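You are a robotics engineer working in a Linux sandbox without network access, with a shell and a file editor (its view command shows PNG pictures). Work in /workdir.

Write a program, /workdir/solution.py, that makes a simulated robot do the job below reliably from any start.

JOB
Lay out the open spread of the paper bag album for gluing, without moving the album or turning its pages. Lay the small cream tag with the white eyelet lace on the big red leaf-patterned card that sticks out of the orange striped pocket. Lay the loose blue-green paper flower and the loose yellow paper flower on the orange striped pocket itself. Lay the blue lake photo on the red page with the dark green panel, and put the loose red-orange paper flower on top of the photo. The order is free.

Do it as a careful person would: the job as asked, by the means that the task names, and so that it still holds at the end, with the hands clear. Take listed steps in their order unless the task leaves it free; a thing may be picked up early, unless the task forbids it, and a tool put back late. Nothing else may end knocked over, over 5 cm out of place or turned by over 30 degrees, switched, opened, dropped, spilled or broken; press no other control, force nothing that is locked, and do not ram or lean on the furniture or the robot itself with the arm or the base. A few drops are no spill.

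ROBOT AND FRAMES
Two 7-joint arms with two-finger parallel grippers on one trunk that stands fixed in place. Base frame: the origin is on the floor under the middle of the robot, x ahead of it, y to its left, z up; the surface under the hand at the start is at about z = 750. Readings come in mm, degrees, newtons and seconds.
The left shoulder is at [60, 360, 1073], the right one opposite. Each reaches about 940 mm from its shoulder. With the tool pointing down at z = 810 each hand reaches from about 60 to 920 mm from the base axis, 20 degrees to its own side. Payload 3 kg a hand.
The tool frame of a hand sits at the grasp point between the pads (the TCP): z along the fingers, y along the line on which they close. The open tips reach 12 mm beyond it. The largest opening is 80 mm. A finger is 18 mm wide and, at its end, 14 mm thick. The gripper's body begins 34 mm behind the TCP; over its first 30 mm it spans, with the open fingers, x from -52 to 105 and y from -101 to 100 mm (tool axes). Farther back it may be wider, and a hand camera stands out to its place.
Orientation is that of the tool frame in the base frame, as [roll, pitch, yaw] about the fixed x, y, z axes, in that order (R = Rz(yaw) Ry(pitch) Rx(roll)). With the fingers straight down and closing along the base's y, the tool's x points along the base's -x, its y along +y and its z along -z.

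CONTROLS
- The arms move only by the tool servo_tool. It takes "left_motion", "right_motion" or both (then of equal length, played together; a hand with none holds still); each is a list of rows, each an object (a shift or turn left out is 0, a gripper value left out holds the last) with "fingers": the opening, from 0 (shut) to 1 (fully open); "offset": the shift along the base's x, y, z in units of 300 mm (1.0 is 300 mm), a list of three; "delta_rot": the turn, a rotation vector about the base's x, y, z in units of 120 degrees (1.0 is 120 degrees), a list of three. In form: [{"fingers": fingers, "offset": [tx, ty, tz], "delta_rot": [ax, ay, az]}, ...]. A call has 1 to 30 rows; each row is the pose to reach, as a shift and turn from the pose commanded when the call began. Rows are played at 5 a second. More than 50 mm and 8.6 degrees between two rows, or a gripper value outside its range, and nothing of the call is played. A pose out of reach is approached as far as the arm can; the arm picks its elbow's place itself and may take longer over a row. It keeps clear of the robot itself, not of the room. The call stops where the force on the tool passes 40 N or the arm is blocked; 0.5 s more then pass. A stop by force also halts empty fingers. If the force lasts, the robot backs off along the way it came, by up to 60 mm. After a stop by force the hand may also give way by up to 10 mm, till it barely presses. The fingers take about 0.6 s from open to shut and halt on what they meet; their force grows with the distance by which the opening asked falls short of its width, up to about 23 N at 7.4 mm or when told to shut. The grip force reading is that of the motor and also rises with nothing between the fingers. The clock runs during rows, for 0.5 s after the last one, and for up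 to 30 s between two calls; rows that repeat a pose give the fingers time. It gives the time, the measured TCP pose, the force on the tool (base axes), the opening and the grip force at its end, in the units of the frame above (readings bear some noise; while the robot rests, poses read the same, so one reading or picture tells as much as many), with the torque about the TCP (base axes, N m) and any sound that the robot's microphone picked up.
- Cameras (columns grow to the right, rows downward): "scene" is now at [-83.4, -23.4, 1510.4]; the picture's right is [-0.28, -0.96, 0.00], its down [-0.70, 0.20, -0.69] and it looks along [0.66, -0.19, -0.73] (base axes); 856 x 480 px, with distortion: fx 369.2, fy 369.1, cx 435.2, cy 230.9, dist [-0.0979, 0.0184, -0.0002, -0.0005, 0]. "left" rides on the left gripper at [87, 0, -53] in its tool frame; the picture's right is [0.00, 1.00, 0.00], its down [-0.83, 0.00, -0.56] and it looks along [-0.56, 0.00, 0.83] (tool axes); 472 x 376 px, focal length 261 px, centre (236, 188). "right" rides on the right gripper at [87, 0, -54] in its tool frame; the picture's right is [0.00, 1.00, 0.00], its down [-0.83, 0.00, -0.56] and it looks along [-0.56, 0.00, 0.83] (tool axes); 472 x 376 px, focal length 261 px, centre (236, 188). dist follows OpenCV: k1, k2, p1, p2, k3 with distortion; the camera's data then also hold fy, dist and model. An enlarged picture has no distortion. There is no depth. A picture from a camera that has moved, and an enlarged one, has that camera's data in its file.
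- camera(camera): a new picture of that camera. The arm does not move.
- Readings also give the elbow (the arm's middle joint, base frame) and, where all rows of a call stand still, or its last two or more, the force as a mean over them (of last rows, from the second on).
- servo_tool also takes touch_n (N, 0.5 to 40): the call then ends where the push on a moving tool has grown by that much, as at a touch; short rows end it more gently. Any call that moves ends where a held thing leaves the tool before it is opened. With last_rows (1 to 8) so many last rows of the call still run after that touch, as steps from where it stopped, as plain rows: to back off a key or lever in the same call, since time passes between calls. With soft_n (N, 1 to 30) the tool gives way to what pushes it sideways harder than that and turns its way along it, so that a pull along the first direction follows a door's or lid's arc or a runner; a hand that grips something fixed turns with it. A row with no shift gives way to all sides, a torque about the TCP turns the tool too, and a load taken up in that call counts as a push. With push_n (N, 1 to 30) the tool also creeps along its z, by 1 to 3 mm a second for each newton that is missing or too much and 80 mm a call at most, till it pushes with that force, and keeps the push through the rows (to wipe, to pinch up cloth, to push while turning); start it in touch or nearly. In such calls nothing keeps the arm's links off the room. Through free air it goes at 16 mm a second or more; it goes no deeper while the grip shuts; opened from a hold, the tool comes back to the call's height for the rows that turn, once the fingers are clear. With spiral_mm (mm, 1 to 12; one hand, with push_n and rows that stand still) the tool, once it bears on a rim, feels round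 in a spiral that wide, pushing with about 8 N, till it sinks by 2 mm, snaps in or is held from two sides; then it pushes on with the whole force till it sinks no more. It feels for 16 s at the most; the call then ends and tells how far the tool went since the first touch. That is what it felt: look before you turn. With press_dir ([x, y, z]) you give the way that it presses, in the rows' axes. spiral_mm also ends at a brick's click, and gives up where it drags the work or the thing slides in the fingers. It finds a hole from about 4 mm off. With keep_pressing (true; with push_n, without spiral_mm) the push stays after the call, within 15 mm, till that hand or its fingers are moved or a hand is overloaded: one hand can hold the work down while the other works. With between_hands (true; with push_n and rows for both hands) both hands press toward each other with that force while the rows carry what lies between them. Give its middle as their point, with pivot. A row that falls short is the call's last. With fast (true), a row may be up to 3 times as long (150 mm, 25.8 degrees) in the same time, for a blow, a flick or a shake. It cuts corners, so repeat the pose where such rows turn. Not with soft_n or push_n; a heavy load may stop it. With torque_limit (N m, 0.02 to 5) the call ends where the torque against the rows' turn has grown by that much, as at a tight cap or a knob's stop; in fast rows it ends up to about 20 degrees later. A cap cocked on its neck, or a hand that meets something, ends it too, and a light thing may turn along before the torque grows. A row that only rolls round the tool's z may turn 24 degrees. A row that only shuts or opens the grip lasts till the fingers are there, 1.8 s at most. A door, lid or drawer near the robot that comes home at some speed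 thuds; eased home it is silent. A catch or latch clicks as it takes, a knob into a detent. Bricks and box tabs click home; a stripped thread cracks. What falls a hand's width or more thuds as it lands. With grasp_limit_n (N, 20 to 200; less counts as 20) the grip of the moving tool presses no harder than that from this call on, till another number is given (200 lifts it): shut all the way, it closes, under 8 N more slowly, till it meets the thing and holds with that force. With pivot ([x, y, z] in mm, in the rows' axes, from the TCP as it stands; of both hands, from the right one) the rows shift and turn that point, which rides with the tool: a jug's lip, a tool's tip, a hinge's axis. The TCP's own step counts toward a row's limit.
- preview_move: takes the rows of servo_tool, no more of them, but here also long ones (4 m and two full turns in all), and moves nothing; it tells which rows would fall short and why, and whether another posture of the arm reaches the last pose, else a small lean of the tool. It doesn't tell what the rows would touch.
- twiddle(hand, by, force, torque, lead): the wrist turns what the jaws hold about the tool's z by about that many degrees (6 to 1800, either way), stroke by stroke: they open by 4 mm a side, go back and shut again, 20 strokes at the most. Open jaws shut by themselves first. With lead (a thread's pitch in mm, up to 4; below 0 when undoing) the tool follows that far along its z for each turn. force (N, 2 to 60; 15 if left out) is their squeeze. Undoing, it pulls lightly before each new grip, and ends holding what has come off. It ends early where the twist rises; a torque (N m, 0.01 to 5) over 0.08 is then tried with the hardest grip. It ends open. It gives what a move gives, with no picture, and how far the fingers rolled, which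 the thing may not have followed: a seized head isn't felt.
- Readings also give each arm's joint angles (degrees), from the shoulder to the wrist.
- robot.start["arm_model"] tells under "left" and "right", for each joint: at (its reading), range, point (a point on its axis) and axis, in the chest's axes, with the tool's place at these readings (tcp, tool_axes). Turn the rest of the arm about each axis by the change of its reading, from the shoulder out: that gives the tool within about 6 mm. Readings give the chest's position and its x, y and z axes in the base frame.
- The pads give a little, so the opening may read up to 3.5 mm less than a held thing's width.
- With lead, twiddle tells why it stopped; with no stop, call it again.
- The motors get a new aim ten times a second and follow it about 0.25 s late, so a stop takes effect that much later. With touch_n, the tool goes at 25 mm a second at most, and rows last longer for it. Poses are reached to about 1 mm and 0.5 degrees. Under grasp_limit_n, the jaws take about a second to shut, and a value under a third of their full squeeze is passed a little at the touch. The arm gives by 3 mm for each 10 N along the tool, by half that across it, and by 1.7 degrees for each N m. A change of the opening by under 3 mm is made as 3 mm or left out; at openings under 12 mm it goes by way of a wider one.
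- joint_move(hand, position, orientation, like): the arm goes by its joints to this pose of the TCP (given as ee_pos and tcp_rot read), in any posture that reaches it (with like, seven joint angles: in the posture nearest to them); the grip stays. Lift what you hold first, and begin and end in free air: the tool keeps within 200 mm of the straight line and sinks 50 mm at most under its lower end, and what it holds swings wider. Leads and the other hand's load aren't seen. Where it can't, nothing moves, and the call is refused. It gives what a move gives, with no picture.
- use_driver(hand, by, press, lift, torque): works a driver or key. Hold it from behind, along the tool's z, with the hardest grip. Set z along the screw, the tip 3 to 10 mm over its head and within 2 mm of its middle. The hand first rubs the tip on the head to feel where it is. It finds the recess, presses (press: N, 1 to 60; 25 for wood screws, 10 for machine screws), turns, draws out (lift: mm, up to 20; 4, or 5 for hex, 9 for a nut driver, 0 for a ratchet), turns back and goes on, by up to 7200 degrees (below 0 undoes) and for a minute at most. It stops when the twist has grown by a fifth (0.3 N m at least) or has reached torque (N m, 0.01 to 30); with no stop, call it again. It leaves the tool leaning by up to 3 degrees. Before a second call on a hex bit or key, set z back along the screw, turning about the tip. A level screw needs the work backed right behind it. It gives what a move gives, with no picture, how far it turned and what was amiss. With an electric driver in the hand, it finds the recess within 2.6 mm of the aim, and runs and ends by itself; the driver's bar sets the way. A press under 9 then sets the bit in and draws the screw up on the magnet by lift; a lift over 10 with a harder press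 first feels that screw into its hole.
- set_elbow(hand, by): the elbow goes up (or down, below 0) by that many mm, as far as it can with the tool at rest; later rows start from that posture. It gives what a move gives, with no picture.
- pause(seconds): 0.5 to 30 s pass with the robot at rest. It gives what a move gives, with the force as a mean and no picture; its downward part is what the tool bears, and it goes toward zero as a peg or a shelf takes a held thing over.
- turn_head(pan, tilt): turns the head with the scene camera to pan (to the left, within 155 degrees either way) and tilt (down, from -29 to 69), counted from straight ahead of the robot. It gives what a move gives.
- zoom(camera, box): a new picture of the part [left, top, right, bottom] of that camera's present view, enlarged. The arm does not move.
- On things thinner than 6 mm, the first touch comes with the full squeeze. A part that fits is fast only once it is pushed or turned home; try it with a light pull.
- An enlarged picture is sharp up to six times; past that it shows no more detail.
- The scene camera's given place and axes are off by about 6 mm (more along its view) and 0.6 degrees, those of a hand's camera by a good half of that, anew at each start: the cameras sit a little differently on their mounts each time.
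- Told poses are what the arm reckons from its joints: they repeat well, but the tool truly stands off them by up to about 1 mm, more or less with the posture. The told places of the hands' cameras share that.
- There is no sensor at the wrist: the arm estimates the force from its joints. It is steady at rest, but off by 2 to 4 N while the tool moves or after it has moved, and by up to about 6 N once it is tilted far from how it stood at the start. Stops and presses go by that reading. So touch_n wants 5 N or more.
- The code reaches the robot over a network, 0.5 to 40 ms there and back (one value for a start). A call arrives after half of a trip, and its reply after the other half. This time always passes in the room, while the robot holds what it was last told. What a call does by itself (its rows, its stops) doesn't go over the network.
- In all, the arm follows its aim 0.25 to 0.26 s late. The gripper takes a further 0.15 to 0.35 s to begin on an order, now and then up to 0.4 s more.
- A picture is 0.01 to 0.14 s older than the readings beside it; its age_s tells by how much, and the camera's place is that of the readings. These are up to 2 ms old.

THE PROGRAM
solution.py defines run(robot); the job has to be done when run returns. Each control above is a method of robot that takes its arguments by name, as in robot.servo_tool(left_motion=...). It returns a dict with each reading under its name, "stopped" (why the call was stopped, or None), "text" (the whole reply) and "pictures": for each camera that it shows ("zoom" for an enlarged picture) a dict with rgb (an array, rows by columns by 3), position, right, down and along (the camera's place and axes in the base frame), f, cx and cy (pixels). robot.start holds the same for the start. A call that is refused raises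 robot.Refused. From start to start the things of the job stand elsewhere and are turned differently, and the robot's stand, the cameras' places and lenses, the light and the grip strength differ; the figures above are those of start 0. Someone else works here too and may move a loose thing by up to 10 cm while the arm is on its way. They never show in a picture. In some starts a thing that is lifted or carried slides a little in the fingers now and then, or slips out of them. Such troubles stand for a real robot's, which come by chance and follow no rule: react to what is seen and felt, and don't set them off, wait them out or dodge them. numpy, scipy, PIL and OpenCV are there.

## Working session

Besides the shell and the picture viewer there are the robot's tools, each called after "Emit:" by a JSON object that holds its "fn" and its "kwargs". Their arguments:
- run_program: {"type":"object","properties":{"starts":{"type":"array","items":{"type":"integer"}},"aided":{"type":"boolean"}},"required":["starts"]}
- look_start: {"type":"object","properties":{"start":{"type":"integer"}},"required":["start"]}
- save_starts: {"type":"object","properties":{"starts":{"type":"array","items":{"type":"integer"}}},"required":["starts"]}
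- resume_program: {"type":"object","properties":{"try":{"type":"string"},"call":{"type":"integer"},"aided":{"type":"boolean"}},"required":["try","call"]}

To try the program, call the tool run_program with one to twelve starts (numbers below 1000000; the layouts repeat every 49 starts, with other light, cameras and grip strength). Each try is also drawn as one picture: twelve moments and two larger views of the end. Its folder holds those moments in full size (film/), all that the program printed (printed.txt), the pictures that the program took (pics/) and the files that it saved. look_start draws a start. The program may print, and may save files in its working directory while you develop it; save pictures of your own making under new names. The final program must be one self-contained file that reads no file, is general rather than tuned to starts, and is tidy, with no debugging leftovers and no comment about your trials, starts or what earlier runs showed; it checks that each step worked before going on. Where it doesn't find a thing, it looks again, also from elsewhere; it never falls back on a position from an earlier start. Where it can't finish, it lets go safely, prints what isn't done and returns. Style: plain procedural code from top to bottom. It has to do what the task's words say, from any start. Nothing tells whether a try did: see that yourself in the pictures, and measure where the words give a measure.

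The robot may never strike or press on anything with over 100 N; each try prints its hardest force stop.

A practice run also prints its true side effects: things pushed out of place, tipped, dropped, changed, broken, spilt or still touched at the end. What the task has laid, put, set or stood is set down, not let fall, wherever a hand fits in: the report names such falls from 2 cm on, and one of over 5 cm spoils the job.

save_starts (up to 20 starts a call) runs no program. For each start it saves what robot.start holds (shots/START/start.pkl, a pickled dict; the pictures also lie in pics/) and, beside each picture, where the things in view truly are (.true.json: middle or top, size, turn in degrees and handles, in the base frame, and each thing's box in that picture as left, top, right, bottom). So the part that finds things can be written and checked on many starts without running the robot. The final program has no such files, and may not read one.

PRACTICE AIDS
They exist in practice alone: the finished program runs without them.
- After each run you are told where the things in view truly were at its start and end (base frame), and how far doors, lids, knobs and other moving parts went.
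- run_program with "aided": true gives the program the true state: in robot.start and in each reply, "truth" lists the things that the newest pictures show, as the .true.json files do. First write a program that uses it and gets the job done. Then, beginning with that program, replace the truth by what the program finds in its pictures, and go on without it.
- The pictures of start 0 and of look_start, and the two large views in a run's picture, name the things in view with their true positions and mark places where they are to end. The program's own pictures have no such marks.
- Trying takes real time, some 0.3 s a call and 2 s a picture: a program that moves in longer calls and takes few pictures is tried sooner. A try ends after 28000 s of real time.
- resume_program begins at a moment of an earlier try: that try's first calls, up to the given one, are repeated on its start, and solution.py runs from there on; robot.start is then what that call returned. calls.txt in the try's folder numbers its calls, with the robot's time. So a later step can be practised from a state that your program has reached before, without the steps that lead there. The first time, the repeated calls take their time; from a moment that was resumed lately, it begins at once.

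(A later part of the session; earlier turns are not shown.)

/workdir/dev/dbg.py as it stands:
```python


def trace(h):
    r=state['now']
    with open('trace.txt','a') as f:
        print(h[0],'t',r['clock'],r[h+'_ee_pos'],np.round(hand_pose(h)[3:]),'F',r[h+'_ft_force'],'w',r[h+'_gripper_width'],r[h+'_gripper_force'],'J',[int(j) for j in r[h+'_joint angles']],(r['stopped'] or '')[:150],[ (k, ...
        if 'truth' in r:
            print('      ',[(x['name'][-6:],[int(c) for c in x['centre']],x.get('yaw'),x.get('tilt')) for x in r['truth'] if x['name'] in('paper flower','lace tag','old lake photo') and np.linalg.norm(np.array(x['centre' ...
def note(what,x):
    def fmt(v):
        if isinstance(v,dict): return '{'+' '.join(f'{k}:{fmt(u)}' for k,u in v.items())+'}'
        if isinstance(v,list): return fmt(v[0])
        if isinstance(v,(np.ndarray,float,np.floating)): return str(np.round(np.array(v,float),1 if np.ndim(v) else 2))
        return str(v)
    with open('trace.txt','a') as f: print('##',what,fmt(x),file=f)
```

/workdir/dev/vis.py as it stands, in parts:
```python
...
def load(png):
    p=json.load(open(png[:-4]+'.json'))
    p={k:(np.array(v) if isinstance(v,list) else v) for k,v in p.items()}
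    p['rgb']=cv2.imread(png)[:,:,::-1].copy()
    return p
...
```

Emit:
{"fn": "run_program", "kwargs": {"starts": [98,99,100,102,104,105,107,109], "aided": true}}

```text
start 98: the program ran to its end; ended at 274 s after 181 calls; force stops 0; side effects: none; picture: runs/028_start98/film.png
truly, at the start (base frame, mm): paper flower middle [489.0, 13.0, 752.0], turned -59.0 degrees; striped album page middle [810.0, -83.0, 782.0], turned to -0.0 degrees (shut 0.0, open 180.0); lace tag middle [601.0, -426.0, 751.0], turned 179.0 degrees; floral pull-out card middle [854.0, -161.0, 784.0], turned -66.0 degrees; old lake photo middle [595.0, 125.0, 750.0], turned 76.0 degrees; red album page middle [744.0, 63.0, 766.0], turned to 180.5 degrees (shut 0.0, open 180.0); paper flower middle [427.0, -152.0, 752.0], turned 84.0 degrees; paper flower middle [508.0, -178.0, 752.0], turned 166.0 degrees; eyelet lace middle [547.0, -427.0, 754.0], its own corners [[574.0, -413.0, 759.0], [523.0, -409.0, 754.0], [519.0, -439.0, 755.0], [574.0, -443.0, 757.0]], 72% lying open; journal card middle [735.0, 80.0, 766.0], turned 114.0 degrees; album cover middle [742.0, 63.0, 756.0], turned to 180.5 degrees (shut 0.0, open 180.0); album tie middle [743.0, 181.0, 752.0]; rubber stamp middle [675.0, -525.0, 764.0], turned -84.0 degrees; album tie middle [762.0, 174.0, 752.0]; album tie middle [759.0, -207.0, 753.0]; album tie middle [778.0, -230.0, 753.0]
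truly, at the end (base frame, mm): paper flower middle [824.0, -62.0, 790.0], turned -78.0 degrees; striped album page middle [810.0, -82.0, 782.0], turned to -0.0 degrees (shut 0.0, open 180.0); lace tag middle [601.0, -426.0, 751.0], turned 179.0 degrees; floral pull-out card middle [853.0, -159.0, 784.0], turned -66.0 degrees; old lake photo middle [734.0, 56.0, 769.0], turned -67.0 degrees; red album page middle [743.0, 63.0, 766.0], turned to 180.5 degrees (shut 0.0, open 180.0); paper flower middle [790.0, -77.0, 790.0], turned 91.0 degrees; paper flower middle [739.0, 73.0, 772.0], turned -146.0 degrees; colored pencil middle [485.0, 684.0, 753.0], turned -117.0 degrees; eyelet lace middle [547.0, -427.0, 754.0], its own corners [[574.0, -413.0, 759.0], [523.0, -409.0, 754.0], [519.0, -439.0, 755.0], [574.0, -443.0, 757.0]], 72% lying open; colored pencil middle [498.0, 751.0, 753.0], turned -103.0 degrees; rubber stamp middle [675.0, -525.0, 764.0], turned -84.0 degrees; colored pencil middle [505.0, 795.0, 753.0], turned -97.0 degrees; torn blotted tag middle [678.0, 565.0, 750.0], turned -76.0 degrees; chipboard tag middle [685.0, 430.0, 750.0], turned -2.0 degrees; embosser crank middle [698.0, -790.0, 867.0], turned to 0.0 degrees (shut 0.0, open 1800.0)
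truly, parts that move: striped album page turns from 0 (shut) to 180 (open) degrees: -0 at the start, -0 to -0 on the way, -0 at the end; red album page turns from 0 (shut) to 180 (open) degrees: 180.5 at the start, 180.5 to 180.5 on the way, 180.5 at the end; album cover turns from 0 (shut) to 180 (open) degrees: 180.5 at the start, 179.8 to 180.5 on the way, 180.5 at the end; embosser crank turns from 0 (shut) to 1800 (open) degrees: 0 at the start, 0 to 0 on the way, 0 at the end; olive album page turns from 0 (shut) to 180 (open) degrees: -0 at the start, -0 to -0 on the way, -0 at the end; brown album page turns from 0 (shut) to 180 (open) degrees: -0 at the start, -0 to -0 on the way, -0 at the end
tag: it is no longer where the right hand can take it
tag: it is no longer where the right hand can take it
yellow flower: it slipped out of the fingers
tag: it is no longer where the right hand can take it
tag: it is no longer where the right hand can take it
tag: it is no longer where the right hand can take it
Not done: tag

start 99: the program ran to its end; ended at 365 s after 207 calls; force stops 0; side effects: none; picture: runs/028_start99/film.png
truly, at the start (base frame, mm): paper flower middle [559.0, 253.0, 752.0], turned -42.0 degrees; striped album page middle [860.0, 17.0, 782.0], turned to -0.0 degrees (shut 0.0, open 180.0); lace tag middle [531.0, -369.0, 751.0], turned -160.0 degrees; floral pull-out card middle [904.0, -62.0, 784.0], turned -66.0 degrees; old lake photo middle [577.0, 408.0, 750.0], turned -12.0 degrees; red album page middle [794.0, 163.0, 766.0], turned to 180.5 degrees (shut 0.0, open 180.0); paper flower middle [538.0, -173.0, 752.0], turned 158.0 degrees; paper flower middle [580.0, 164.0, 752.0], turned 120.0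 degrees; journal card middle [785.0, 179.0, 766.0], turned 114.0 degrees; album tie middle [793.0, 281.0, 752.0]; chipboard card middle [745.0, 395.0, 750.0], turned -87.0 degrees; album tie middle [812.0, 273.0, 752.0]; album cover middle [792.0, 163.0, 756.0], turned to 180.5 degrees (shut 0.0, open 180.0); chipboard card middle [840.0, 400.0, 750.0], turned -94.0 degrees; eyelet lace middle [481.0, -389.0, 754.0], its own corners [[501.0, -367.0, 759.0], [453.0, -382.0, 754.0], [459.0, -411.0, 755.0], [513.0, -395.0, 757.0]], 72% lying open; chipboard tag middle [735.0, 530.0, 750.0], turned -2.0 degrees
truly, at the end (base frame, mm): paper flower middle [844.0, 27.0, 790.0], turned -39.0 degrees; striped album page middle [860.0, 17.0, 782.0], turned to -0.0 degrees (shut 0.0, open 180.0); lace tag middle [866.0, -52.0, 786.0], turned -156.0 degrees; floral pull-out card middle [904.0, -61.0, 784.0], turned -66.0 degrees; old lake photo middle [785.0, 159.0, 769.0], turned -66.0 degrees; red album page middle [793.0, 163.0, 766.0], turned to 180.5 degrees (shut 0.0, open 180.0); paper flower middle [797.0, 5.0, 790.0], turned -177.0 degrees; paper flower middle [781.0, 160.0, 772.0], turned 142.0 degrees; colored pencil middle [535.0, 784.0, 753.0], turned -117.0 degrees; chipboard offcut middle [542.0, -798.0, 752.0], turned -42.0 degrees; chipboard offcut middle [540.0, -800.0, 750.0], turned -78.0 degrees; embosser crank middle [747.0, -690.0, 867.0], turned to 0.0 degrees (shut 0.0, open 1800.0); chipboard offcut middle [552.0, -808.0, 751.0], turned -112.0 degrees; rubber stamp middle [725.0, -425.0, 764.0], turned -84.0 degrees; chipboard tag middle [735.0, 530.0, 750.0], turned -2.0 degrees; colored pencil middle [548.0, 851.0, 753.0], turned -103.0 degrees
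truly, parts that move: striped album page turns from 0 (shut) to 180 (open) degrees: -0 at the start, -0 to -0 on the way, -0 at the end; red album page turns from 0 (shut) to 180 (open) degrees: 180.5 at the start, 180.5 to 180.5 on the way, 180.5 at the end; album cover turns from 0 (shut) to 180 (open) degrees: 180.5 at the start, 179.8 to 180.5 on the way, 180.5 at the end; embosser crank turns from 0 (shut) to 1800 (open) degrees: 0 at the start, 0 to 0 on the way, 0 at the end; olive album page turns from 0 (shut) to 180 (open) degrees: -0 at the start, -0 to -0 on the way, -0 at the end; brown album page turns from 0 (shut) to 180 (open) degrees: -0 at the start, -0 to -0 on the way, -0 at the end; top drawer pedestal drawer slides from 0 (shut) to 455 (open) mm: 0 at the start, 0 to 0 on the way, 0 at the end
photo: it slipped out of the fingers
All five things lie in their places.

start 100: the program ran to its end; ended at 254 s after 149 calls; force stops 0; side effects: none; picture: runs/028_start100/film.png
truly, at the start (base frame, mm): paper flower middle [622.0, 61.0, 752.0], turned -69.0 degrees; striped album page middle [810.0, -83.0, 782.0], turned to -0.0 degrees (shut 0.0, open 180.0); lace tag middle [497.0, -121.0, 751.0], turned -108.0 degrees; floral pull-out card middle [854.0, -161.0, 784.0], turned -66.0 degrees; old lake photo middle [426.0, -6.0, 750.0], turned -53.0 degrees; red album page middle [744.0, 63.0, 766.0], turned to 180.5 degrees (shut 0.0, open 180.0); paper flower middle [518.0, -264.0, 752.0], turned -15.0 degrees; paper flower middle [596.0, -87.0, 752.0], turned -55.0 degrees; journal card middle [735.0, 80.0, 766.0], turned 114.0 degrees; album tie middle [743.0, 181.0, 752.0]; album tie middle [762.0, 174.0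, 752.0]; album cover middle [742.0, 63.0, 756.0], turned to 180.5 degrees (shut 0.0, open 180.0); chipboard card middle [695.0, 295.0, 750.0], turned -87.0 degrees; chipboard card middle [790.0, 300.0, 750.0], turned -94.0 degrees; rubber stamp middle [675.0, -525.0, 764.0], turned -84.0 degrees; eyelet lace middle [483.0, -173.0, 754.0], its own corners [[478.0, -144.0, 759.0], [459.0, -191.0, 754.0], [486.0, -204.0, 755.0], [507.0, -152.0, 757.0]], 72% lying open
truly, at the end (base frame, mm): paper flower middle [825.0, -60.0, 790.0], turned -85.0 degrees; striped album page middle [810.0, -83.0, 782.0], turned to -0.0 degrees (shut 0.0, open 180.0); lace tag middle [840.0, -153.0, 785.0], turned -171.0 degrees; floral pull-out card middle [854.0, -161.0, 784.0], turned -66.0 degrees; old lake photo middle [736.0, 59.0, 769.0], turned -67.0 degrees; red album page middle [744.0, 63.0, 766.0], turned to 180.5 degrees (shut 0.0, open 180.0); paper flower middle [780.0, -80.0, 790.0], turned -7.0 degrees; paper flower middle [737.0, 60.0, 772.0], turned -18.0 degrees; colored pencil middle [485.0, 684.0, 753.0], turned -117.0 degrees; colored pencil middle [498.0, 751.0, 753.0], turned -103.0 degrees; rubber stamp middle [675.0, -525.0, 764.0], turned -84.0 degrees; colored pencil middle [505.0, 795.0, 753.0], turned -97.0 degrees; torn blotted tag middle [678.0, 565.0, 750.0], turned -76.0 degrees; chipboard tag middle [685.0, 430.0, 750.0], turned -2.0 degrees; embosser crank middle [698.0, -790.0, 867.0], turned to 0.0 degrees (shut 0.0, open 1800.0); rubber stamp middle [735.0, -522.0, 764.0], turned -95.0 degrees
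truly, parts that move: striped album page turns from 0 (shut) to 180 (open) degrees: -0 at the start, -0 to -0 on the way, -0 at the end; red album page turns from 0 (shut) to 180 (open) degrees: 180.5 at the start, 180.5 to 180.5 on the way, 180.5 at the end; album cover turns from 0 (shut) to 180 (open) degrees: 180.5 at the start, 179.8 to 180.5 on the way, 180.5 at the end; embosser crank turns from 0 (shut) to 1800 (open) degrees: 0 at the start, 0 to 0 on the way, 0 at the end; olive album page turns from 0 (shut) to 180 (open) degrees: -0 at the start, -0 to -0 on the way, -0 at the end; brown album page turns from 0 (shut) to 180 (open) degrees: -0 at the start, -0 to -0 on the way, -0 at the end
All five things lie in their places.

start 102: the program ran to its end; ended at 280 s after 168 calls; force stops 0; side effects: none; picture: runs/028_start102/film.png
truly, at the start (base frame, mm): paper flower middle [625.0, -65.0, 752.0], turned -89.0 degrees; striped album page middle [860.0, 17.0, 782.0], turned to -0.0 degrees (shut 0.0, open 180.0); lace tag middle [527.0, -117.0, 751.0], turned 136.0 degrees; floral pull-out card middle [904.0, -62.0, 784.0], turned -66.0 degrees; old lake photo middle [490.0, 183.0, 750.0], turned -44.0 degrees; red album page middle [794.0, 163.0, 766.0], turned to 180.5 degrees (shut 0.0, open 180.0); paper flower middle [618.0, -281.0, 752.0], turned 141.0 degrees; paper flower middle [482.0, 63.0, 752.0], turned -145.0 degrees; eyelet lace middle [486.0, -81.0, 754.0], its own corners [[515.0, -89.0, 759.0], [481.0, -52.0, 754.0], [457.0, -71.0, 755.0], [495.0, -112.0, 757.0]], 72% lying open; rubber stamp middle [725.0, -425.0, 764.0], turned -84.0 degrees; journal card middle [785.0, 179.0, 766.0], turned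 114.0 degrees; chipboard card middle [745.0, 395.0, 750.0], turned -87.0 degrees; album tie middle [793.0, 281.0, 752.0]; album cover middle [792.0, 163.0, 756.0], turned to 180.5 degrees (shut 0.0, open 180.0); album tie middle [809.0, -107.0, 753.0]; rubber stamp middle [785.0, -422.0, 764.0], turned -95.0 degrees
truly, at the end (base frame, mm): paper flower middle [847.0, 28.0, 790.0], turned -38.0 degrees; striped album page middle [860.0, 17.0, 782.0], turned to -0.0 degrees (shut 0.0, open 180.0); lace tag middle [872.0, -60.0, 786.0], turned -166.0 degrees; floral pull-out card middle [904.0, -62.0, 784.0], turned -66.0 degrees; old lake photo middle [784.0, 158.0, 769.0], turned -66.0 degrees; red album page middle [794.0, 163.0, 766.0], turned to 180.5 degrees (shut 0.0, open 180.0); paper flower middle [799.0, 6.0, 790.0], turned 133.0 degrees; paper flower middle [780.0, 161.0, 772.0], turned -109.0 degrees; colored pencil middle [535.0, 784.0, 753.0], turned -117.0 degrees; chipboard offcut middle [542.0, -798.0, 752.0], turned -42.0 degrees; chipboard offcut middle [540.0, -800.0, 750.0], turned -78.0 degrees; embosser crank middle [747.0, -690.0, 867.0], turned to 0.0 degrees (shut 0.0, open 1800.0); chipboard offcut middle [552.0, -808.0, 751.0], turned -112.0 degrees; rubber stamp middle [725.0, -425.0, 764.0], turned -84.0 degrees; chipboard tag middle [735.0, 530.0, 750.0], turned -2.0 degrees; colored pencil middle [548.0, 851.0, 753.0], turned -103.0 degrees
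truly, parts that move: striped album page turns from 0 (shut) to 180 (open) degrees: -0 at the start, -0 to -0 on the way, -0 at the end; red album page turns from 0 (shut) to 180 (open) degrees: 180.5 at the start, 180.5 to 180.5 on the way, 180.5 at the end; album cover turns from 0 (shut) to 180 (open) degrees: 180.5 at the start, 180.3 to 180.5 on the way, 180.5 at the end; embosser crank turns from 0 (shut) to 1800 (open) degrees: 0 at the start, 0 to 0 on the way, 0 at the end; olive album page turns from 0 (shut) to 180 (open) degrees: -0 at the start, -0 to -0 on the way, -0 at the end; brown album page turns from 0 (shut) to 180 (open) degrees: -0 at the start, -0 to -0 on the way, -0 at the end
All five things lie in their places.

start 104: the program ran to its end; ended at 285 s after 159 calls; force stops 0; side effects: none; picture: runs/028_start104/film.png
truly, at the start (base frame, mm): paper flower middle [651.0, 251.0, 752.0], turned -51.0 degrees; striped album page middle [860.0, -33.0, 782.0], turned to -0.0 degrees (shut 0.0, open 180.0); lace tag middle [452.0, -77.0, 751.0], turned 107.0 degrees; floral pull-out card middle [904.0, -112.0, 784.0], turned -66.0 degrees; old lake photo middle [508.0, 292.0, 750.0], turned 99.0 degrees; red album page middle [794.0, 113.0, 766.0], turned to 180.5 degrees (shut 0.0, open 180.0); paper flower middle [498.0, -209.0, 752.0], turned -32.0 degrees; paper flower middle [544.0, 17.0, 752.0], turned -62.0 degrees; eyelet lace middle [434.0, -26.0, 754.0], its own corners [[455.0, -47.0, 759.0], [443.0, 2.0, 754.0], [413.0, -3.0, 755.0], [427.0, -57.0, 757.0]], 72% lying open; chipboard card middle [745.0, 345.0, 750.0], turned -87.0 degrees; album tie middle [793.0, 231.0, 752.0]; chipboard tag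 middle [735.0, 480.0, 750.0], turned -2.0 degrees; album tie middle [812.0, 223.0, 752.0]; journal card middle [785.0, 129.0, 766.0], turned 114.0 degrees; album cover middle [792.0, 113.0, 756.0], turned to 180.5 degrees (shut 0.0, open 180.0)
truly, at the end (base frame, mm): paper flower middle [850.0, -23.0, 790.0], turned -41.0 degrees; striped album page middle [860.0, -33.0, 782.0], turned to -0.0 degrees (shut 0.0, open 180.0); lace tag middle [877.0, -100.0, 786.0], turned -167.0 degrees; floral pull-out card middle [904.0, -111.0, 784.0], turned -66.0 degrees; old lake photo middle [784.0, 111.0, 769.0], turned 114.0 degrees; red album page middle [794.0, 113.0, 766.0], turned to 180.5 degrees (shut 0.0, open 180.0); paper flower middle [803.0, -44.0, 790.0], turned -28.0 degrees; paper flower middle [784.0, 114.0, 772.0], turned -29.0 degrees; colored pencil middle [535.0, 734.0, 753.0], turned -117.0 degrees; colored pencil middle [548.0, 801.0, 753.0], turned -103.0 degrees; rubber stamp middle [725.0, -475.0, 764.0], turned -84.0 degrees; embosser crank middle [747.0, -740.0, 867.0], turned to 0.0 degrees (shut 0.0, open 1800.0); torn blotted tag middle [728.0, 615.0, 750.0], turned -76.0 degrees; chipboard offcut middle [542.0, -848.0, 752.0], turned -42.0 degrees; colored pencil middle [556.0, 844.0, 753.0], turned -97.0 degrees; chipboard offcut middle [540.0, -850.0, 750.0], turned -78.0 degrees
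truly, parts that move: striped album page turns from 0 (shut) to 180 (open) degrees: -0 at the start, -0 to -0 on the way, -0 at the end; red album page turns from 0 (shut) to 180 (open) degrees: 180.5 at the start, 180.5 to 180.5 on the way, 180.5 at the end; album cover turns from 0 (shut) to 180 (open) degrees: 180.5 at the start, 179.7 to 180.5 on the way, 180.5 at the end; embosser crank turns from 0 (shut) to 1800 (open) degrees: 0 at the start, 0 to 0 on the way, 0 at the end; olive album page turns from 0 (shut) to 180 (open) degrees: -0 at the start, -0 to -0 on the way, -0 at the end; brown album page turns from 0 (shut) to 180 (open) degrees: -0 at the start, -0 to -0 on the way, -0 at the end
All five things lie in their places.

start 105: the program ran to its end; ended at 278 s after 161 calls; force stops 0; side effects: none; picture: runs/028_start105/film.png
truly, at the start (base frame, mm): paper flower middle [418.0, 229.0, 752.0], turned 29.0 degrees; striped album page middle [810.0, 17.0, 782.0], turned to -0.0 degrees (shut 0.0, open 180.0); lace tag middle [472.0, -440.0, 751.0], turned 142.0 degrees; floral pull-out card middle [854.0, -62.0, 784.0], turned -66.0 degrees; old lake photo middle [418.0, 377.0, 750.0], turned -148.0 degrees; red album page middle [744.0, 163.0, 766.0], turned to 180.5 degrees (shut 0.0, open 180.0); paper flower middle [458.0, 13.0, 752.0], turned -101.0 degrees; paper flower middle [581.0, -105.0, 752.0], turned 163.0 degrees; chipboard card middle [695.0, 395.0, 750.0], turned -87.0 degrees; album tie middle [743.0, 281.0, 752.0]; eyelet lace middle [428.0, -409.0, 754.0], its own corners [[457.0, -414.0, 759.0], [419.0, -381.0, 754.0], [398.0, -402.0, 755.0], [440.0, -439.0, 757.0]], 72% lying open; album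 tie middle [762.0, 273.0, 752.0]; journal card middle [735.0, 179.0, 766.0], turned 114.0 degrees; chipboard card middle [790.0, 400.0, 750.0], turned -94.0 degrees; chipboard tag middle [685.0, 530.0, 750.0], turned -2.0 degrees; rubber stamp middle [675.0, -425.0, 764.0], turned -84.0 degrees
truly, at the end (base frame, mm): paper flower middle [821.0, 39.0, 790.0], turned 28.0 degrees; striped album page middle [810.0, 17.0, 782.0], turned to -0.0 degrees (shut 0.0, open 180.0); lace tag middle [836.0, -50.0, 786.0], turned -169.0 degrees; floral pull-out card middle [853.0, -61.0, 784.0], turned -66.0 degrees; old lake photo middle [739.0, 153.0, 769.0], turned 114.0 degrees; red album page middle [744.0, 163.0, 766.0], turned to 180.5 degrees (shut 0.0, open 180.0); paper flower middle [774.0, 18.0, 790.0], turned -73.0 degrees; paper flower middle [736.0, 151.0, 772.0], turned -143.0 degrees; embosser crank middle [697.0, -690.0, 867.0], turned to 0.0 degrees (shut 0.0, open 1800.0); colored pencil middle [485.0, 784.0, 753.0], turned -117.0 degrees; chipboard offcut middle [492.0, -798.0, 752.0], turned -42.0 degrees; chipboard offcut middle [490.0, -800.0, 750.0], turned -78.0 degrees; rubber stamp middle [675.0, -425.0, 764.0], turned -84.0 degrees; chipboard offcut middle [502.0, -808.0, 751.0], turned -112.0 degrees; chipboard tag middle [685.0, 530.0, 750.0], turned -2.0 degrees; torn blotted tag middle [678.0, 665.0, 750.0], turned -76.0 degrees
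truly, parts that move: striped album page turns from 0 (shut) to 180 (open) degrees: -0 at the start, -0 to -0 on the way, -0 at the end; red album page turns from 0 (shut) to 180 (open) degrees: 180.5 at the start, 180.5 to 180.5 on the way, 180.5 at the end; embosser crank turns from 0 (shut) to 1800 (open) degrees: 0 at the start, 0 to 0 on the way, 0 at the end; album cover turns from 0 (shut) to 180 (open) degrees: 180.5 at the start, 180.2 to 180.5 on the way, 180.5 at the end; olive album page turns from 0 (shut) to 180 (open) degrees: -0 at the start, -0 to -0 on the way, -0 at the end; brown album page turns from 0 (shut) to 180 (open) degrees: -0 at the start, -0 to -0 on the way, -0 at the end; top drawer pedestal drawer slides from 0 (shut) to 455 (open) mm: 0 at the start, 0 to 0 on the way, 0 at the end
red-orange flower: it slipped out of the fingers
All five things lie in their places.

start 107: the program ran to its end; ended at 260 s after 147 calls; force stops 0; side effects: none; picture: runs/028_start107/film.png
truly, at the start (base frame, mm): paper flower middle [448.0, -27.0, 752.0], turned -25.0 degrees; striped album page middle [860.0, 17.0, 782.0], turned to -0.0 degrees (shut 0.0, open 180.0); lace tag middle [516.0, -218.0, 751.0], turned -95.0 degrees; floral pull-out card middle [904.0, -62.0, 784.0], turned -66.0 degrees; old lake photo middle [507.0, 451.0, 750.0], turned -127.0 degrees; red album page middle [794.0, 163.0, 766.0], turned to 180.5 degrees (shut 0.0, open 180.0); paper flower middle [548.0, 69.0, 752.0], turned 123.0 degrees; paper flower middle [653.0, 199.0, 752.0], turned 162.0 degrees; eyelet lace middle [513.0, -272.0, 754.0], its own corners [[502.0, -244.0, 759.0], [494.0, -294.0, 754.0], [523.0, -301.0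, 755.0], [531.0, -246.0, 757.0]], 72% lying open; chipboard card middle [745.0, 395.0, 750.0], turned -87.0 degrees; album tie middle [793.0, 281.0, 752.0]; journal card middle [785.0, 179.0, 766.0], turned 114.0 degrees; album tie middle [812.0, 273.0, 752.0]; album cover middle [792.0, 163.0, 756.0], turned to 180.5 degrees (shut 0.0, open 180.0); album tie middle [809.0, -107.0, 753.0]; chipboard tag middle [735.0, 530.0, 750.0], turned -2.0 degrees
truly, at the end (base frame, mm): paper flower middle [843.0, 27.0, 790.0], turned 18.0 degrees; striped album page middle [860.0, 17.0, 782.0], turned to -0.0 degrees (shut 0.0, open 180.0); lace tag middle [870.0, -65.0, 785.0], turned -149.0 degrees; floral pull-out card middle [904.0, -61.0, 784.0], turned -66.0 degrees; old lake photo middle [784.0, 158.0, 769.0], turned 114.0 degrees; red album page middle [794.0, 163.0, 766.0], turned to 180.5 degrees (shut 0.0, open 180.0); paper flower middle [796.0, 6.0, 790.0], turned 155.0 degrees; paper flower middle [783.0, 158.0, 772.0], turned 176.0 degrees; colored pencil middle [535.0, 784.0, 753.0], turned -117.0 degrees; chipboard offcut middle [542.0, -798.0, 752.0], turned -42.0 degrees; chipboard offcut middle [540.0, -800.0, 750.0], turned -78.0 degrees; embosser crank middle [747.0, -690.0, 867.0], turned to 0.0 degrees (shut 0.0, open 1800.0); chipboard offcut middle [552.0, -808.0, 751.0], turned -112.0 degrees; rubber stamp middle [725.0, -425.0, 764.0], turned -84.0 degrees; chipboard tag middle [735.0, 530.0, 750.0], turned -2.0 degrees; colored pencil middle [548.0, 851.0, 753.0], turned -103.0 degrees
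truly, parts that move: striped album page turns from 0 (shut) to 180 (open) degrees: -0 at the start, -0 to -0 on the way, -0 at the end; red album page turns from 0 (shut) to 180 (open) degrees: 180.5 at the start, 180.5 to 180.5 on the way, 180.5 at the end; album cover turns from 0 (shut) to 180 (open) degrees: 180.5 at the start, 180.1 to 180.5 on the way, 180.5 at the end; embosser crank turns from 0 (shut) to 1800 (open) degrees: 0 at the start, 0 to 0 on the way, 0 at the end; olive album page turns from 0 (shut) to 180 (open) degrees: -0 at the start, -0 to -0 on the way, -0 at the end; brown album page turns from 0 (shut) to 180 (open) degrees: -0 at the start, -0 to -0 on the way, -0 at the end
All five things lie in their places.

start 109: the program ran to its end; ended at 284 s after 159 calls; force stops 0; side effects: none; picture: runs/028_start109/film.png
truly, at the start (base frame, mm): paper flower middle [566.0, 281.0, 752.0], turned 140.0 degrees; striped album page middle [760.0, 17.0, 782.0], turned to -0.0 degrees (shut 0.0, open 180.0); lace tag middle [358.0, -389.0, 751.0], turned 114.0 degrees; floral pull-out card middle [804.0, -62.0, 784.0], turned -66.0 degrees; old lake photo middle [524.0, 380.0, 750.0], turned 3.0 degrees; red album page middle [694.0, 163.0, 766.0], turned to 180.5 degrees (shut 0.0, open 180.0); paper flower middle [437.0, -98.0, 752.0], turned -142.0 degrees; paper flower middle [484.0, 167.0, 752.0], turned -106.0 degrees; album tie middle [728.0, -130.0, 753.0]; album tie middle [709.0, -107.0, 753.0]; grid craft mat middle [759.0, -129.0, 751.0], turned -90.0 degrees; rubber stamp middle [685.0, -422.0, 764.0], turned -95.0 degrees; rubber stamp middle [625.0, -425.0, 764.0], turned -84.0 degrees; album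 tie middle [693.0, 281.0, 752.0]; chipboard card middle [645.0, 395.0, 750.0], turned -87.0 degrees; journal card middle [685.0, 179.0, 766.0], turned 114.0 degrees
truly, at the end (base frame, mm): paper flower middle [778.0, 40.0, 790.0], turned 146.0 degrees; striped album page middle [760.0, 17.0, 782.0], turned to -0.0 degrees (shut 0.0, open 180.0); lace tag middle [794.0, -53.0, 785.0], turned 179.0 degrees; floral pull-out card middle [804.0, -62.0, 784.0], turned -66.0 degrees; old lake photo middle [690.0, 160.0, 769.0], turned -67.0 degrees; red album page middle [694.0, 163.0, 766.0], turned to 180.5 degrees (shut 0.0, open 180.0); paper flower middle [732.0, 18.0, 790.0], turned -147.0 degrees; paper flower middle [689.0, 161.0, 772.0], turned -83.0 degrees; embosser crank middle [647.0, -690.0, 867.0], turned to 0.0 degrees (shut 0.0, open 1800.0); chipboard tag middle [635.0, 530.0, 750.0], turned -2.0 degrees; rubber stamp middle [625.0, -425.0, 764.0], turned -84.0 degrees; colored pencil middle [435.0, 784.0, 753.0], turned -117.0 degrees; chipboard offcut middle [442.0, -798.0, 752.0], turned -42.0 degrees; torn blotted tag middle [628.0, 665.0, 750.0], turned -76.0 degrees; chipboard offcut middle [440.0, -800.0, 750.0], turned -78.0 degrees; chipboard offcut middle [452.0, -808.0, 751.0], turned -112.0 degrees
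truly, parts that move: striped album page turns from 0 (shut) to 180 (open) degrees: -0 at the start, -0 to -0 on the way, -0 at the end; red album page turns from 0 (shut) to 180 (open) degrees: 180.5 at the start, 180.5 to 180.5 on the way, 180.5 at the end; olive album page turns from 0 (shut) to 180 (open) degrees: -0 at the start, -0 to -0 on the way, -0 at the end; brown album page turns from 0 (shut) to 180 (open) degrees: -0 at the start, -0 to -0 on the way, -0 at the end; embosser crank turns from 0 (shut) to 1800 (open) degrees: 0 at the start, 0 to 0 on the way, 0 at the end; album cover turns from 0 (shut) to 180 (open) degrees: 180.5 at the start, 180.5 to 180.5 on the way, 180.5 at the end; embosser pressure plate turns from 0 (shut) to 105 (open) degrees: -0 at the start, -0 to -0 on the way, -0 at the end; embosser bed slides from 0 (shut) to 188 (open) mm: 0 at the start, 0 to 0 on the way, 0 at the end
All five things lie in their places.
```

```bash
cd /workdir && grep -A1 "held thing" runs/028_start99/trace.txt | cut -c1-130; grep "^## look {tag\|^## plan\|^## survey {tag" runs/028_start98/trace.txt | head -7 | cut -c1-130; python3 - <<'E'
import glob,json,numpy as np
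for f in sorted(glob.glob('/workdir/runs/028_start98/pics/*right.json')):
    p=json.load(open(f))['position']
    if abs(p[1]+430)<60 and p[2]<960: print(f.split('/')[-1],p,end='; ')
E
```

```text
l t 233.5 [628.6, 104.4, 854.2] [-136.   19.  -26.] F [1.0, 0.9, 0.9] w 0.0 19.1 J [-49, 71, 69, 119, -92, 31, -64] stopped in row
       [(' photo', [640, 72, 751], -49.0, 1)]
## survey {tag:{at:[ 603.8 -415.3] yaw:0.0 score:986.85 size:[60.  40.5] lace:[ 549.8 -417.3] on:750.0} blue-green flower:{at:[489
## plan {hand:right grasp:[ 549.8 -417.3  763.     0.     0.     0. ] release:[ 846.3 -150.9  895.7   14.9    4.8    1.3] cost:5.0
## look {tag:None}
## survey {tag:{at:[ 603.8 -415.2] yaw:0.0 score:989.78 size:[60.  40.5] lace:[ 549.8 -417.2] on:750.0} blue-green flower:{at:[489
## plan {hand:right grasp:[ 549.8 -417.2  763.     0.     0.     0. ] release:[ 846.3 -150.9  895.7   14.9    4.8    1.3] cost:5.0
## look {tag:None}
## survey {tag:{at:[ 605.2 -415.2] yaw:0.0 score:986.85 size:[61.5 40.5] lace:[ 551.2 -417.6] on:750.0} blue-green flower:{at:[489
030_right.json [462.8, -417.9, 933.2]; 038_right.json [462.7, -417.7, 933.0]; 180_right.json [464.1, -418.1, 933.6]; 188_right.json [464.3, -417.7, 933.6]; 195_right.json [463.5, -417.9, 933.5]; 
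```

```bash
cd /workdir && wc -l dev/p1.py dev/p2.py dev/p3.py dev/dbg.py && cat dev/p1.py
```

```text
  262 dev/p1.py
  354 dev/p2.py
  386 dev/p3.py
   15 dev/dbg.py
 1017 total
"""Lay out the paper bag album: the tag on the card, two flowers on the pocket, the photo and a flower on the red page.

Lengths are in mm and angles in degrees, in the robot's base frame.
"""
import cv2
import numpy as np
from scipy.spatial.transform import Rotation

TABLE = 750.0
TIP = 12.0
UP = np.array([0.0, 0.0, 1.0])
SIDE = {"left": 1, "right": -1}

TAG, PHOTO, BLUE, YELLOW, RED = "tag", "photo", "blue-green flower", "yellow flower", "red-orange flower"
ORDER = (TAG, BLUE, YELLOW, PHOTO, RED)

# The album's surfaces: their heights, and their extents along and across the spine from the pocket's middle.
POCKET_TOP, CARD_TOP, PAGE_TOP = 788.0, 785.0, 768.5
POCKET = ((-78, 78), (-38, 38))
CARD = ((-72, 74), (-140, -42))
PAGE = ((-78, 78), (80, 220))
COVERS = ((-80, 85), (-95, 225))
STRIPED_SIDE = ((-80, 98), (-195, 70))
RED_SIDE = ((-80, 82), (70, 243))

# Where along the table's edge the left hand takes the photo, and how far inside the edge its middle stays.
SCOOP_Y, SCOOP_INSET = 20.0, 13.0

# How far from the tag's middle its lace is pinched, and how far the fingertips reach over the photo's faces.
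PINCH, LAP = 54.0, 24.0

state = {}


class Trouble(Exception):
    """A step did not work; the caller looks again and decides how to go on."""


# ---------------------------------------------------------------- geometry

def heading(degrees):
    return np.array([np.cos(np.radians(degrees)), np.sin(np.radians(degrees))])


def bearing(vector):
    return float(np.degrees(np.arctan2(vector[1], vector[0])))


def wrap(angle, middle=0.0, period=360.0):
    return (angle - middle + period / 2) % period - period / 2 + middle


def apart(one, other):
    return float(np.linalg.norm(np.asarray(one)[:2] - np.asarray(other)[:2]))


def turn(axis, degrees):
    x, y, z = axis
    cross = np.array([[0, -z, y], [z, 0, -x], [-y, x, 0]])
    angle = np.radians(degrees)
    return np.eye(3) + np.sin(angle) * cross + (1 - np.cos(angle)) * cross @ cross


def pose(xy, z, yaw, lean=0.0, toward=None):
    """A tool pose: fingers down and camera facing along yaw, then tipped by lean so that they point along toward."""
    return np.array([xy[0], xy[1], z, yaw, *(lean * heading(yaw if toward is None else toward))], float)


def moved(aim, x=0.0, y=0.0, z=0.0):
    return aim + [x, y, z, 0, 0, 0]


def tipping(tilt):
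    return Rotation.from_rotvec([tilt[1], -tilt[0], 0], degrees=True).as_matrix()


def axes_of(aim):
    return tipping(aim[4:]) @ turn(UP, aim[3]) @ np.diag([-1.0, 1.0, -1.0])


def tip_depth(lean):
    """How far the lowest corner of a fingertip lies below the TCP."""
    return TIP * np.cos(np.radians(lean)) + 9 * abs(np.sin(np.radians(lean)))


def from_album(along, across):
    album = state["album"]
    return album["middle"] + along * album["along"] + across * album["across"]


def to_album(xy):
    album = state["album"]
    offset = np.asarray(xy)[..., :2] - album["middle"]
    return offset @ album["along"], offset @ album["across"]


def inset(xy, area):
    """How far a point lies inside an area of the album; below 0 it is outside."""
    along, across = to_album(xy)
    return np.min([along - area[0][0], area[0][1] - along, across - area[1][0], area[1][1] - across], axis=0)


# ---------------------------------------------------------------- the arms

def other_hand(hand):
    return "left" if hand == "right" else "right"


def shoulder(hand):
    start = state["robot"].start
    return np.array(start["arm_model"][hand]["point"][0]) + start["chest position"]


def azimuth(hand, xy):
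    return bearing(np.asarray(xy)[:2] - shoulder(hand)[:2])


def unwound(hand, aim):
    """The same pose, with its yaw counted the way that the wrist can turn."""
    return np.r_[aim[:3], wrap(aim[3], azimuth(hand, aim) - SIDE[hand] * 45), aim[4:]]


def forward(hand, joints):
    """Tool position and axes, and each joint's point and axis, at these joint readings."""
    start = state["robot"].start
    model = start["arm_model"][hand]
    rotation, shift, points, axes = np.eye(3), np.array(start["chest position"]), [], []
    for angle, zero, point, axis in zip(joints, model["at"], model["point"], model["axis"]):
        points.append(rotation @ point + shift)
        axes.append(rotation @ axis / np.linalg.norm(axis))
        step = turn(axes[-1], angle - zero)
        rotation, shift = step @ rotation, step @ (shift - points[-1]) + points[-1]
    return rotation @ model["tcp"] + shift, rotation @ np.transpose(model["tool_axes"]), np.array(points), np.array(axes)


def posture(hand, aim):
    """Joint angles for a pose, with the elbow up and well inside the joints' ranges, or None."""
    low, high = np.transpose(state["robot"].start["arm_model"][hand]["range"])
    low, high = low + 6, high - 6
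    low[3] = 40
    facing = azimuth(hand, aim)
    roll = SIDE[hand] * (facing - unwound(hand, aim)[3])
    joints = np.clip([-SIDE[hand] * facing, 30, 0, 110, 0, 40, -roll], low, high)
    wanted = axes_of(aim)
    for _ in range(40):
        tip, rotation, points, axes = forward(hand, joints)
        error = np.r_[aim[:3] - tip, 200 * Rotation.from_matrix(wanted @ rotation.T).as_rotvec()]
        if np.linalg.norm(error) < 1.0:
            return joints
        jacobian = np.vstack([np.cross(axes, tip - points).T, 200 * axes.T])
        weighted = jacobian * [1, 1, 0.1, 1, 1, 1, 1]
        step = np.degrees(weighted.T @ np.linalg.solve(jacobian @ weighted.T + 100 * np.eye(6), error))
        joints = np.clip(joints + step * min(1.0, 15 / np.abs(step).max()), low, high)
    return None


def reaches(hand, *aims):
    return all(apart(aim, shoulder(hand)) < 920 and posture(hand, aim) is not None for aim in aims)


def hand_pose(hand):
    rotation = Rotation.from_euler("xyz", state["now"][hand + "_tcp_rot"], degrees=True).as_matrix()
    tilt = np.degrees(np.arccos(np.clip(-rotation[2, 2], -1, 1))) * heading(bearing(rotation[:, 2]))
    yaw = bearing(-(tipping(tilt).T @ rotation)[:, 0])
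    return unwound(hand, np.r_[state["now"][hand + "_ee_pos"], yaw, tilt])


def opening(hand):
    return state["now"][hand + "_gripper_width"]


def servo(hand, aims, widths=None, **options):
    """Play poses, each with its opening if there are any, as rows; gives the reason for a stop, or None."""
    for first in range(0, len(aims), 30):
        origin, rows = hand_pose(hand), []
        for index, aim in enumerate(aims[first:first + 30], first):
            spin = Rotation.from_matrix(axes_of(aim) @ axes_of(origin).T).as_rotvec(degrees=True)
            rows.append({"offset": ((aim - origin)[:3] / 300).tolist(), "delta_rot": (spin / 120).tolist()})
            if widths is not None:
                rows[-1]["fingers"] = float(widths[index] / 80)
        state["now"] = state["robot"].servo_tool(**{hand + "_motion": rows}, **options)
        trace(hand)
        stopped = state["now"]["stopped"]
        if stopped and "left the tool" in stopped:
            state["fell"].add(state.pop("holding", (hand, None))[1])
            raise Trouble("it slipped out of the fingers")
        if stopped:
            return stopped
    return None


def track(hand, way, step, swing):
    """Poses from where the hand is through those of way, at most step and swing apart."""
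    aims, origin = [], hand_pose(hand)
    for aim in way:
        change = unwound(hand, aim) - origin
        angle = abs(change[3]) + np.linalg.norm(change[4:])
        count = int(np.ceil(max(np.linalg.norm(change[:3]) / step, angle / swing, 1)))
        aims += [origin + change * (index + 1) / count for index in range(count)]
        origin = origin + change
    return aims


def make_sure(hand, aim, stopped):
    if stopped:
        raise Trouble(stopped)
    if np.linalg.norm((hand_pose(hand) - aim)[:3]) > 9:
        raise Trouble("the %s hand fell short of its aim" % hand)


def move(hand, *way, step=25.0, swing=7.0, width=None, **options):
    """Move through way and make sure that the hand got there."""
    aims = track(hand, way, step, swing)
    make_sure(hand, way[-1], servo(hand, aims, None if width is None else [width] * len(aims), **options))


def set_fingers(hand, width, **options):
    state["now"] = state["robot"].servo_tool(**{hand + "_motion": [{"fingers": width / 80}]}, **options)
    trace(hand)


def feel_down(hand, aim, slack=4.0):
    """Sink slowly till the hand or its load touches down near the height of aim; gives the pose reached."""
    for _ in range(3):
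        stopped = servo(hand, track(hand, [moved(aim, z=-slack - 2)], slack / 8, 2.0), touch_n=5)
        if not stopped or hand_pose(hand)[2] < aim[2] + slack:
            return hand_pose(hand)
    raise Trouble("something lies under the %s hand" % hand)


def rise(hand, height):
    """Lift the hand straight up, drawing a stretched arm in and a folded one out as it goes."""
    now = hand_pose(hand)
    if now[2] < height - 5:
        distance = apart(now, shoulder(hand))
        ease = heading(azimuth(hand, now)) * np.clip(np.clip(distance, 350, 780) - distance, -40, 40)
        first = moved(now, z=min(25, height - now[2]))
        servo(hand, track(hand, [first, moved(now, *ease, height - now[2])], 25.0, 7.0))


def fly(hand, aim):
    """Take the empty hand through free air to a pose, in a known posture of the arm."""
    joints = posture(hand, aim)
    if joints is None:
        raise Trouble("the %s hand cannot reach %s" % (hand, np.round(aim[:3])))
    rise(hand, 880)
    orientation = Rotation.from_matrix(axes_of(aim)).as_euler("xyz", degrees=True)
    try:
        state["now"] = state["robot"].joint_move(
            hand=hand, position=aim[:3].tolist(), orientation=orientation.tolist(), like=joints.tolist())
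        trace(hand)
    except state["robot"].Refused:
        move(hand, aim)


def park(hand):
    """Hold the hand high at its own side, out of the cameras' and the other hand's way."""
    aim = pose((400, SIDE[hand] * 540), 1020, SIDE[hand] * 25)
    if np.linalg.norm((hand_pose(hand) - aim)[:3]) > 10:
        fly(hand, aim)
```

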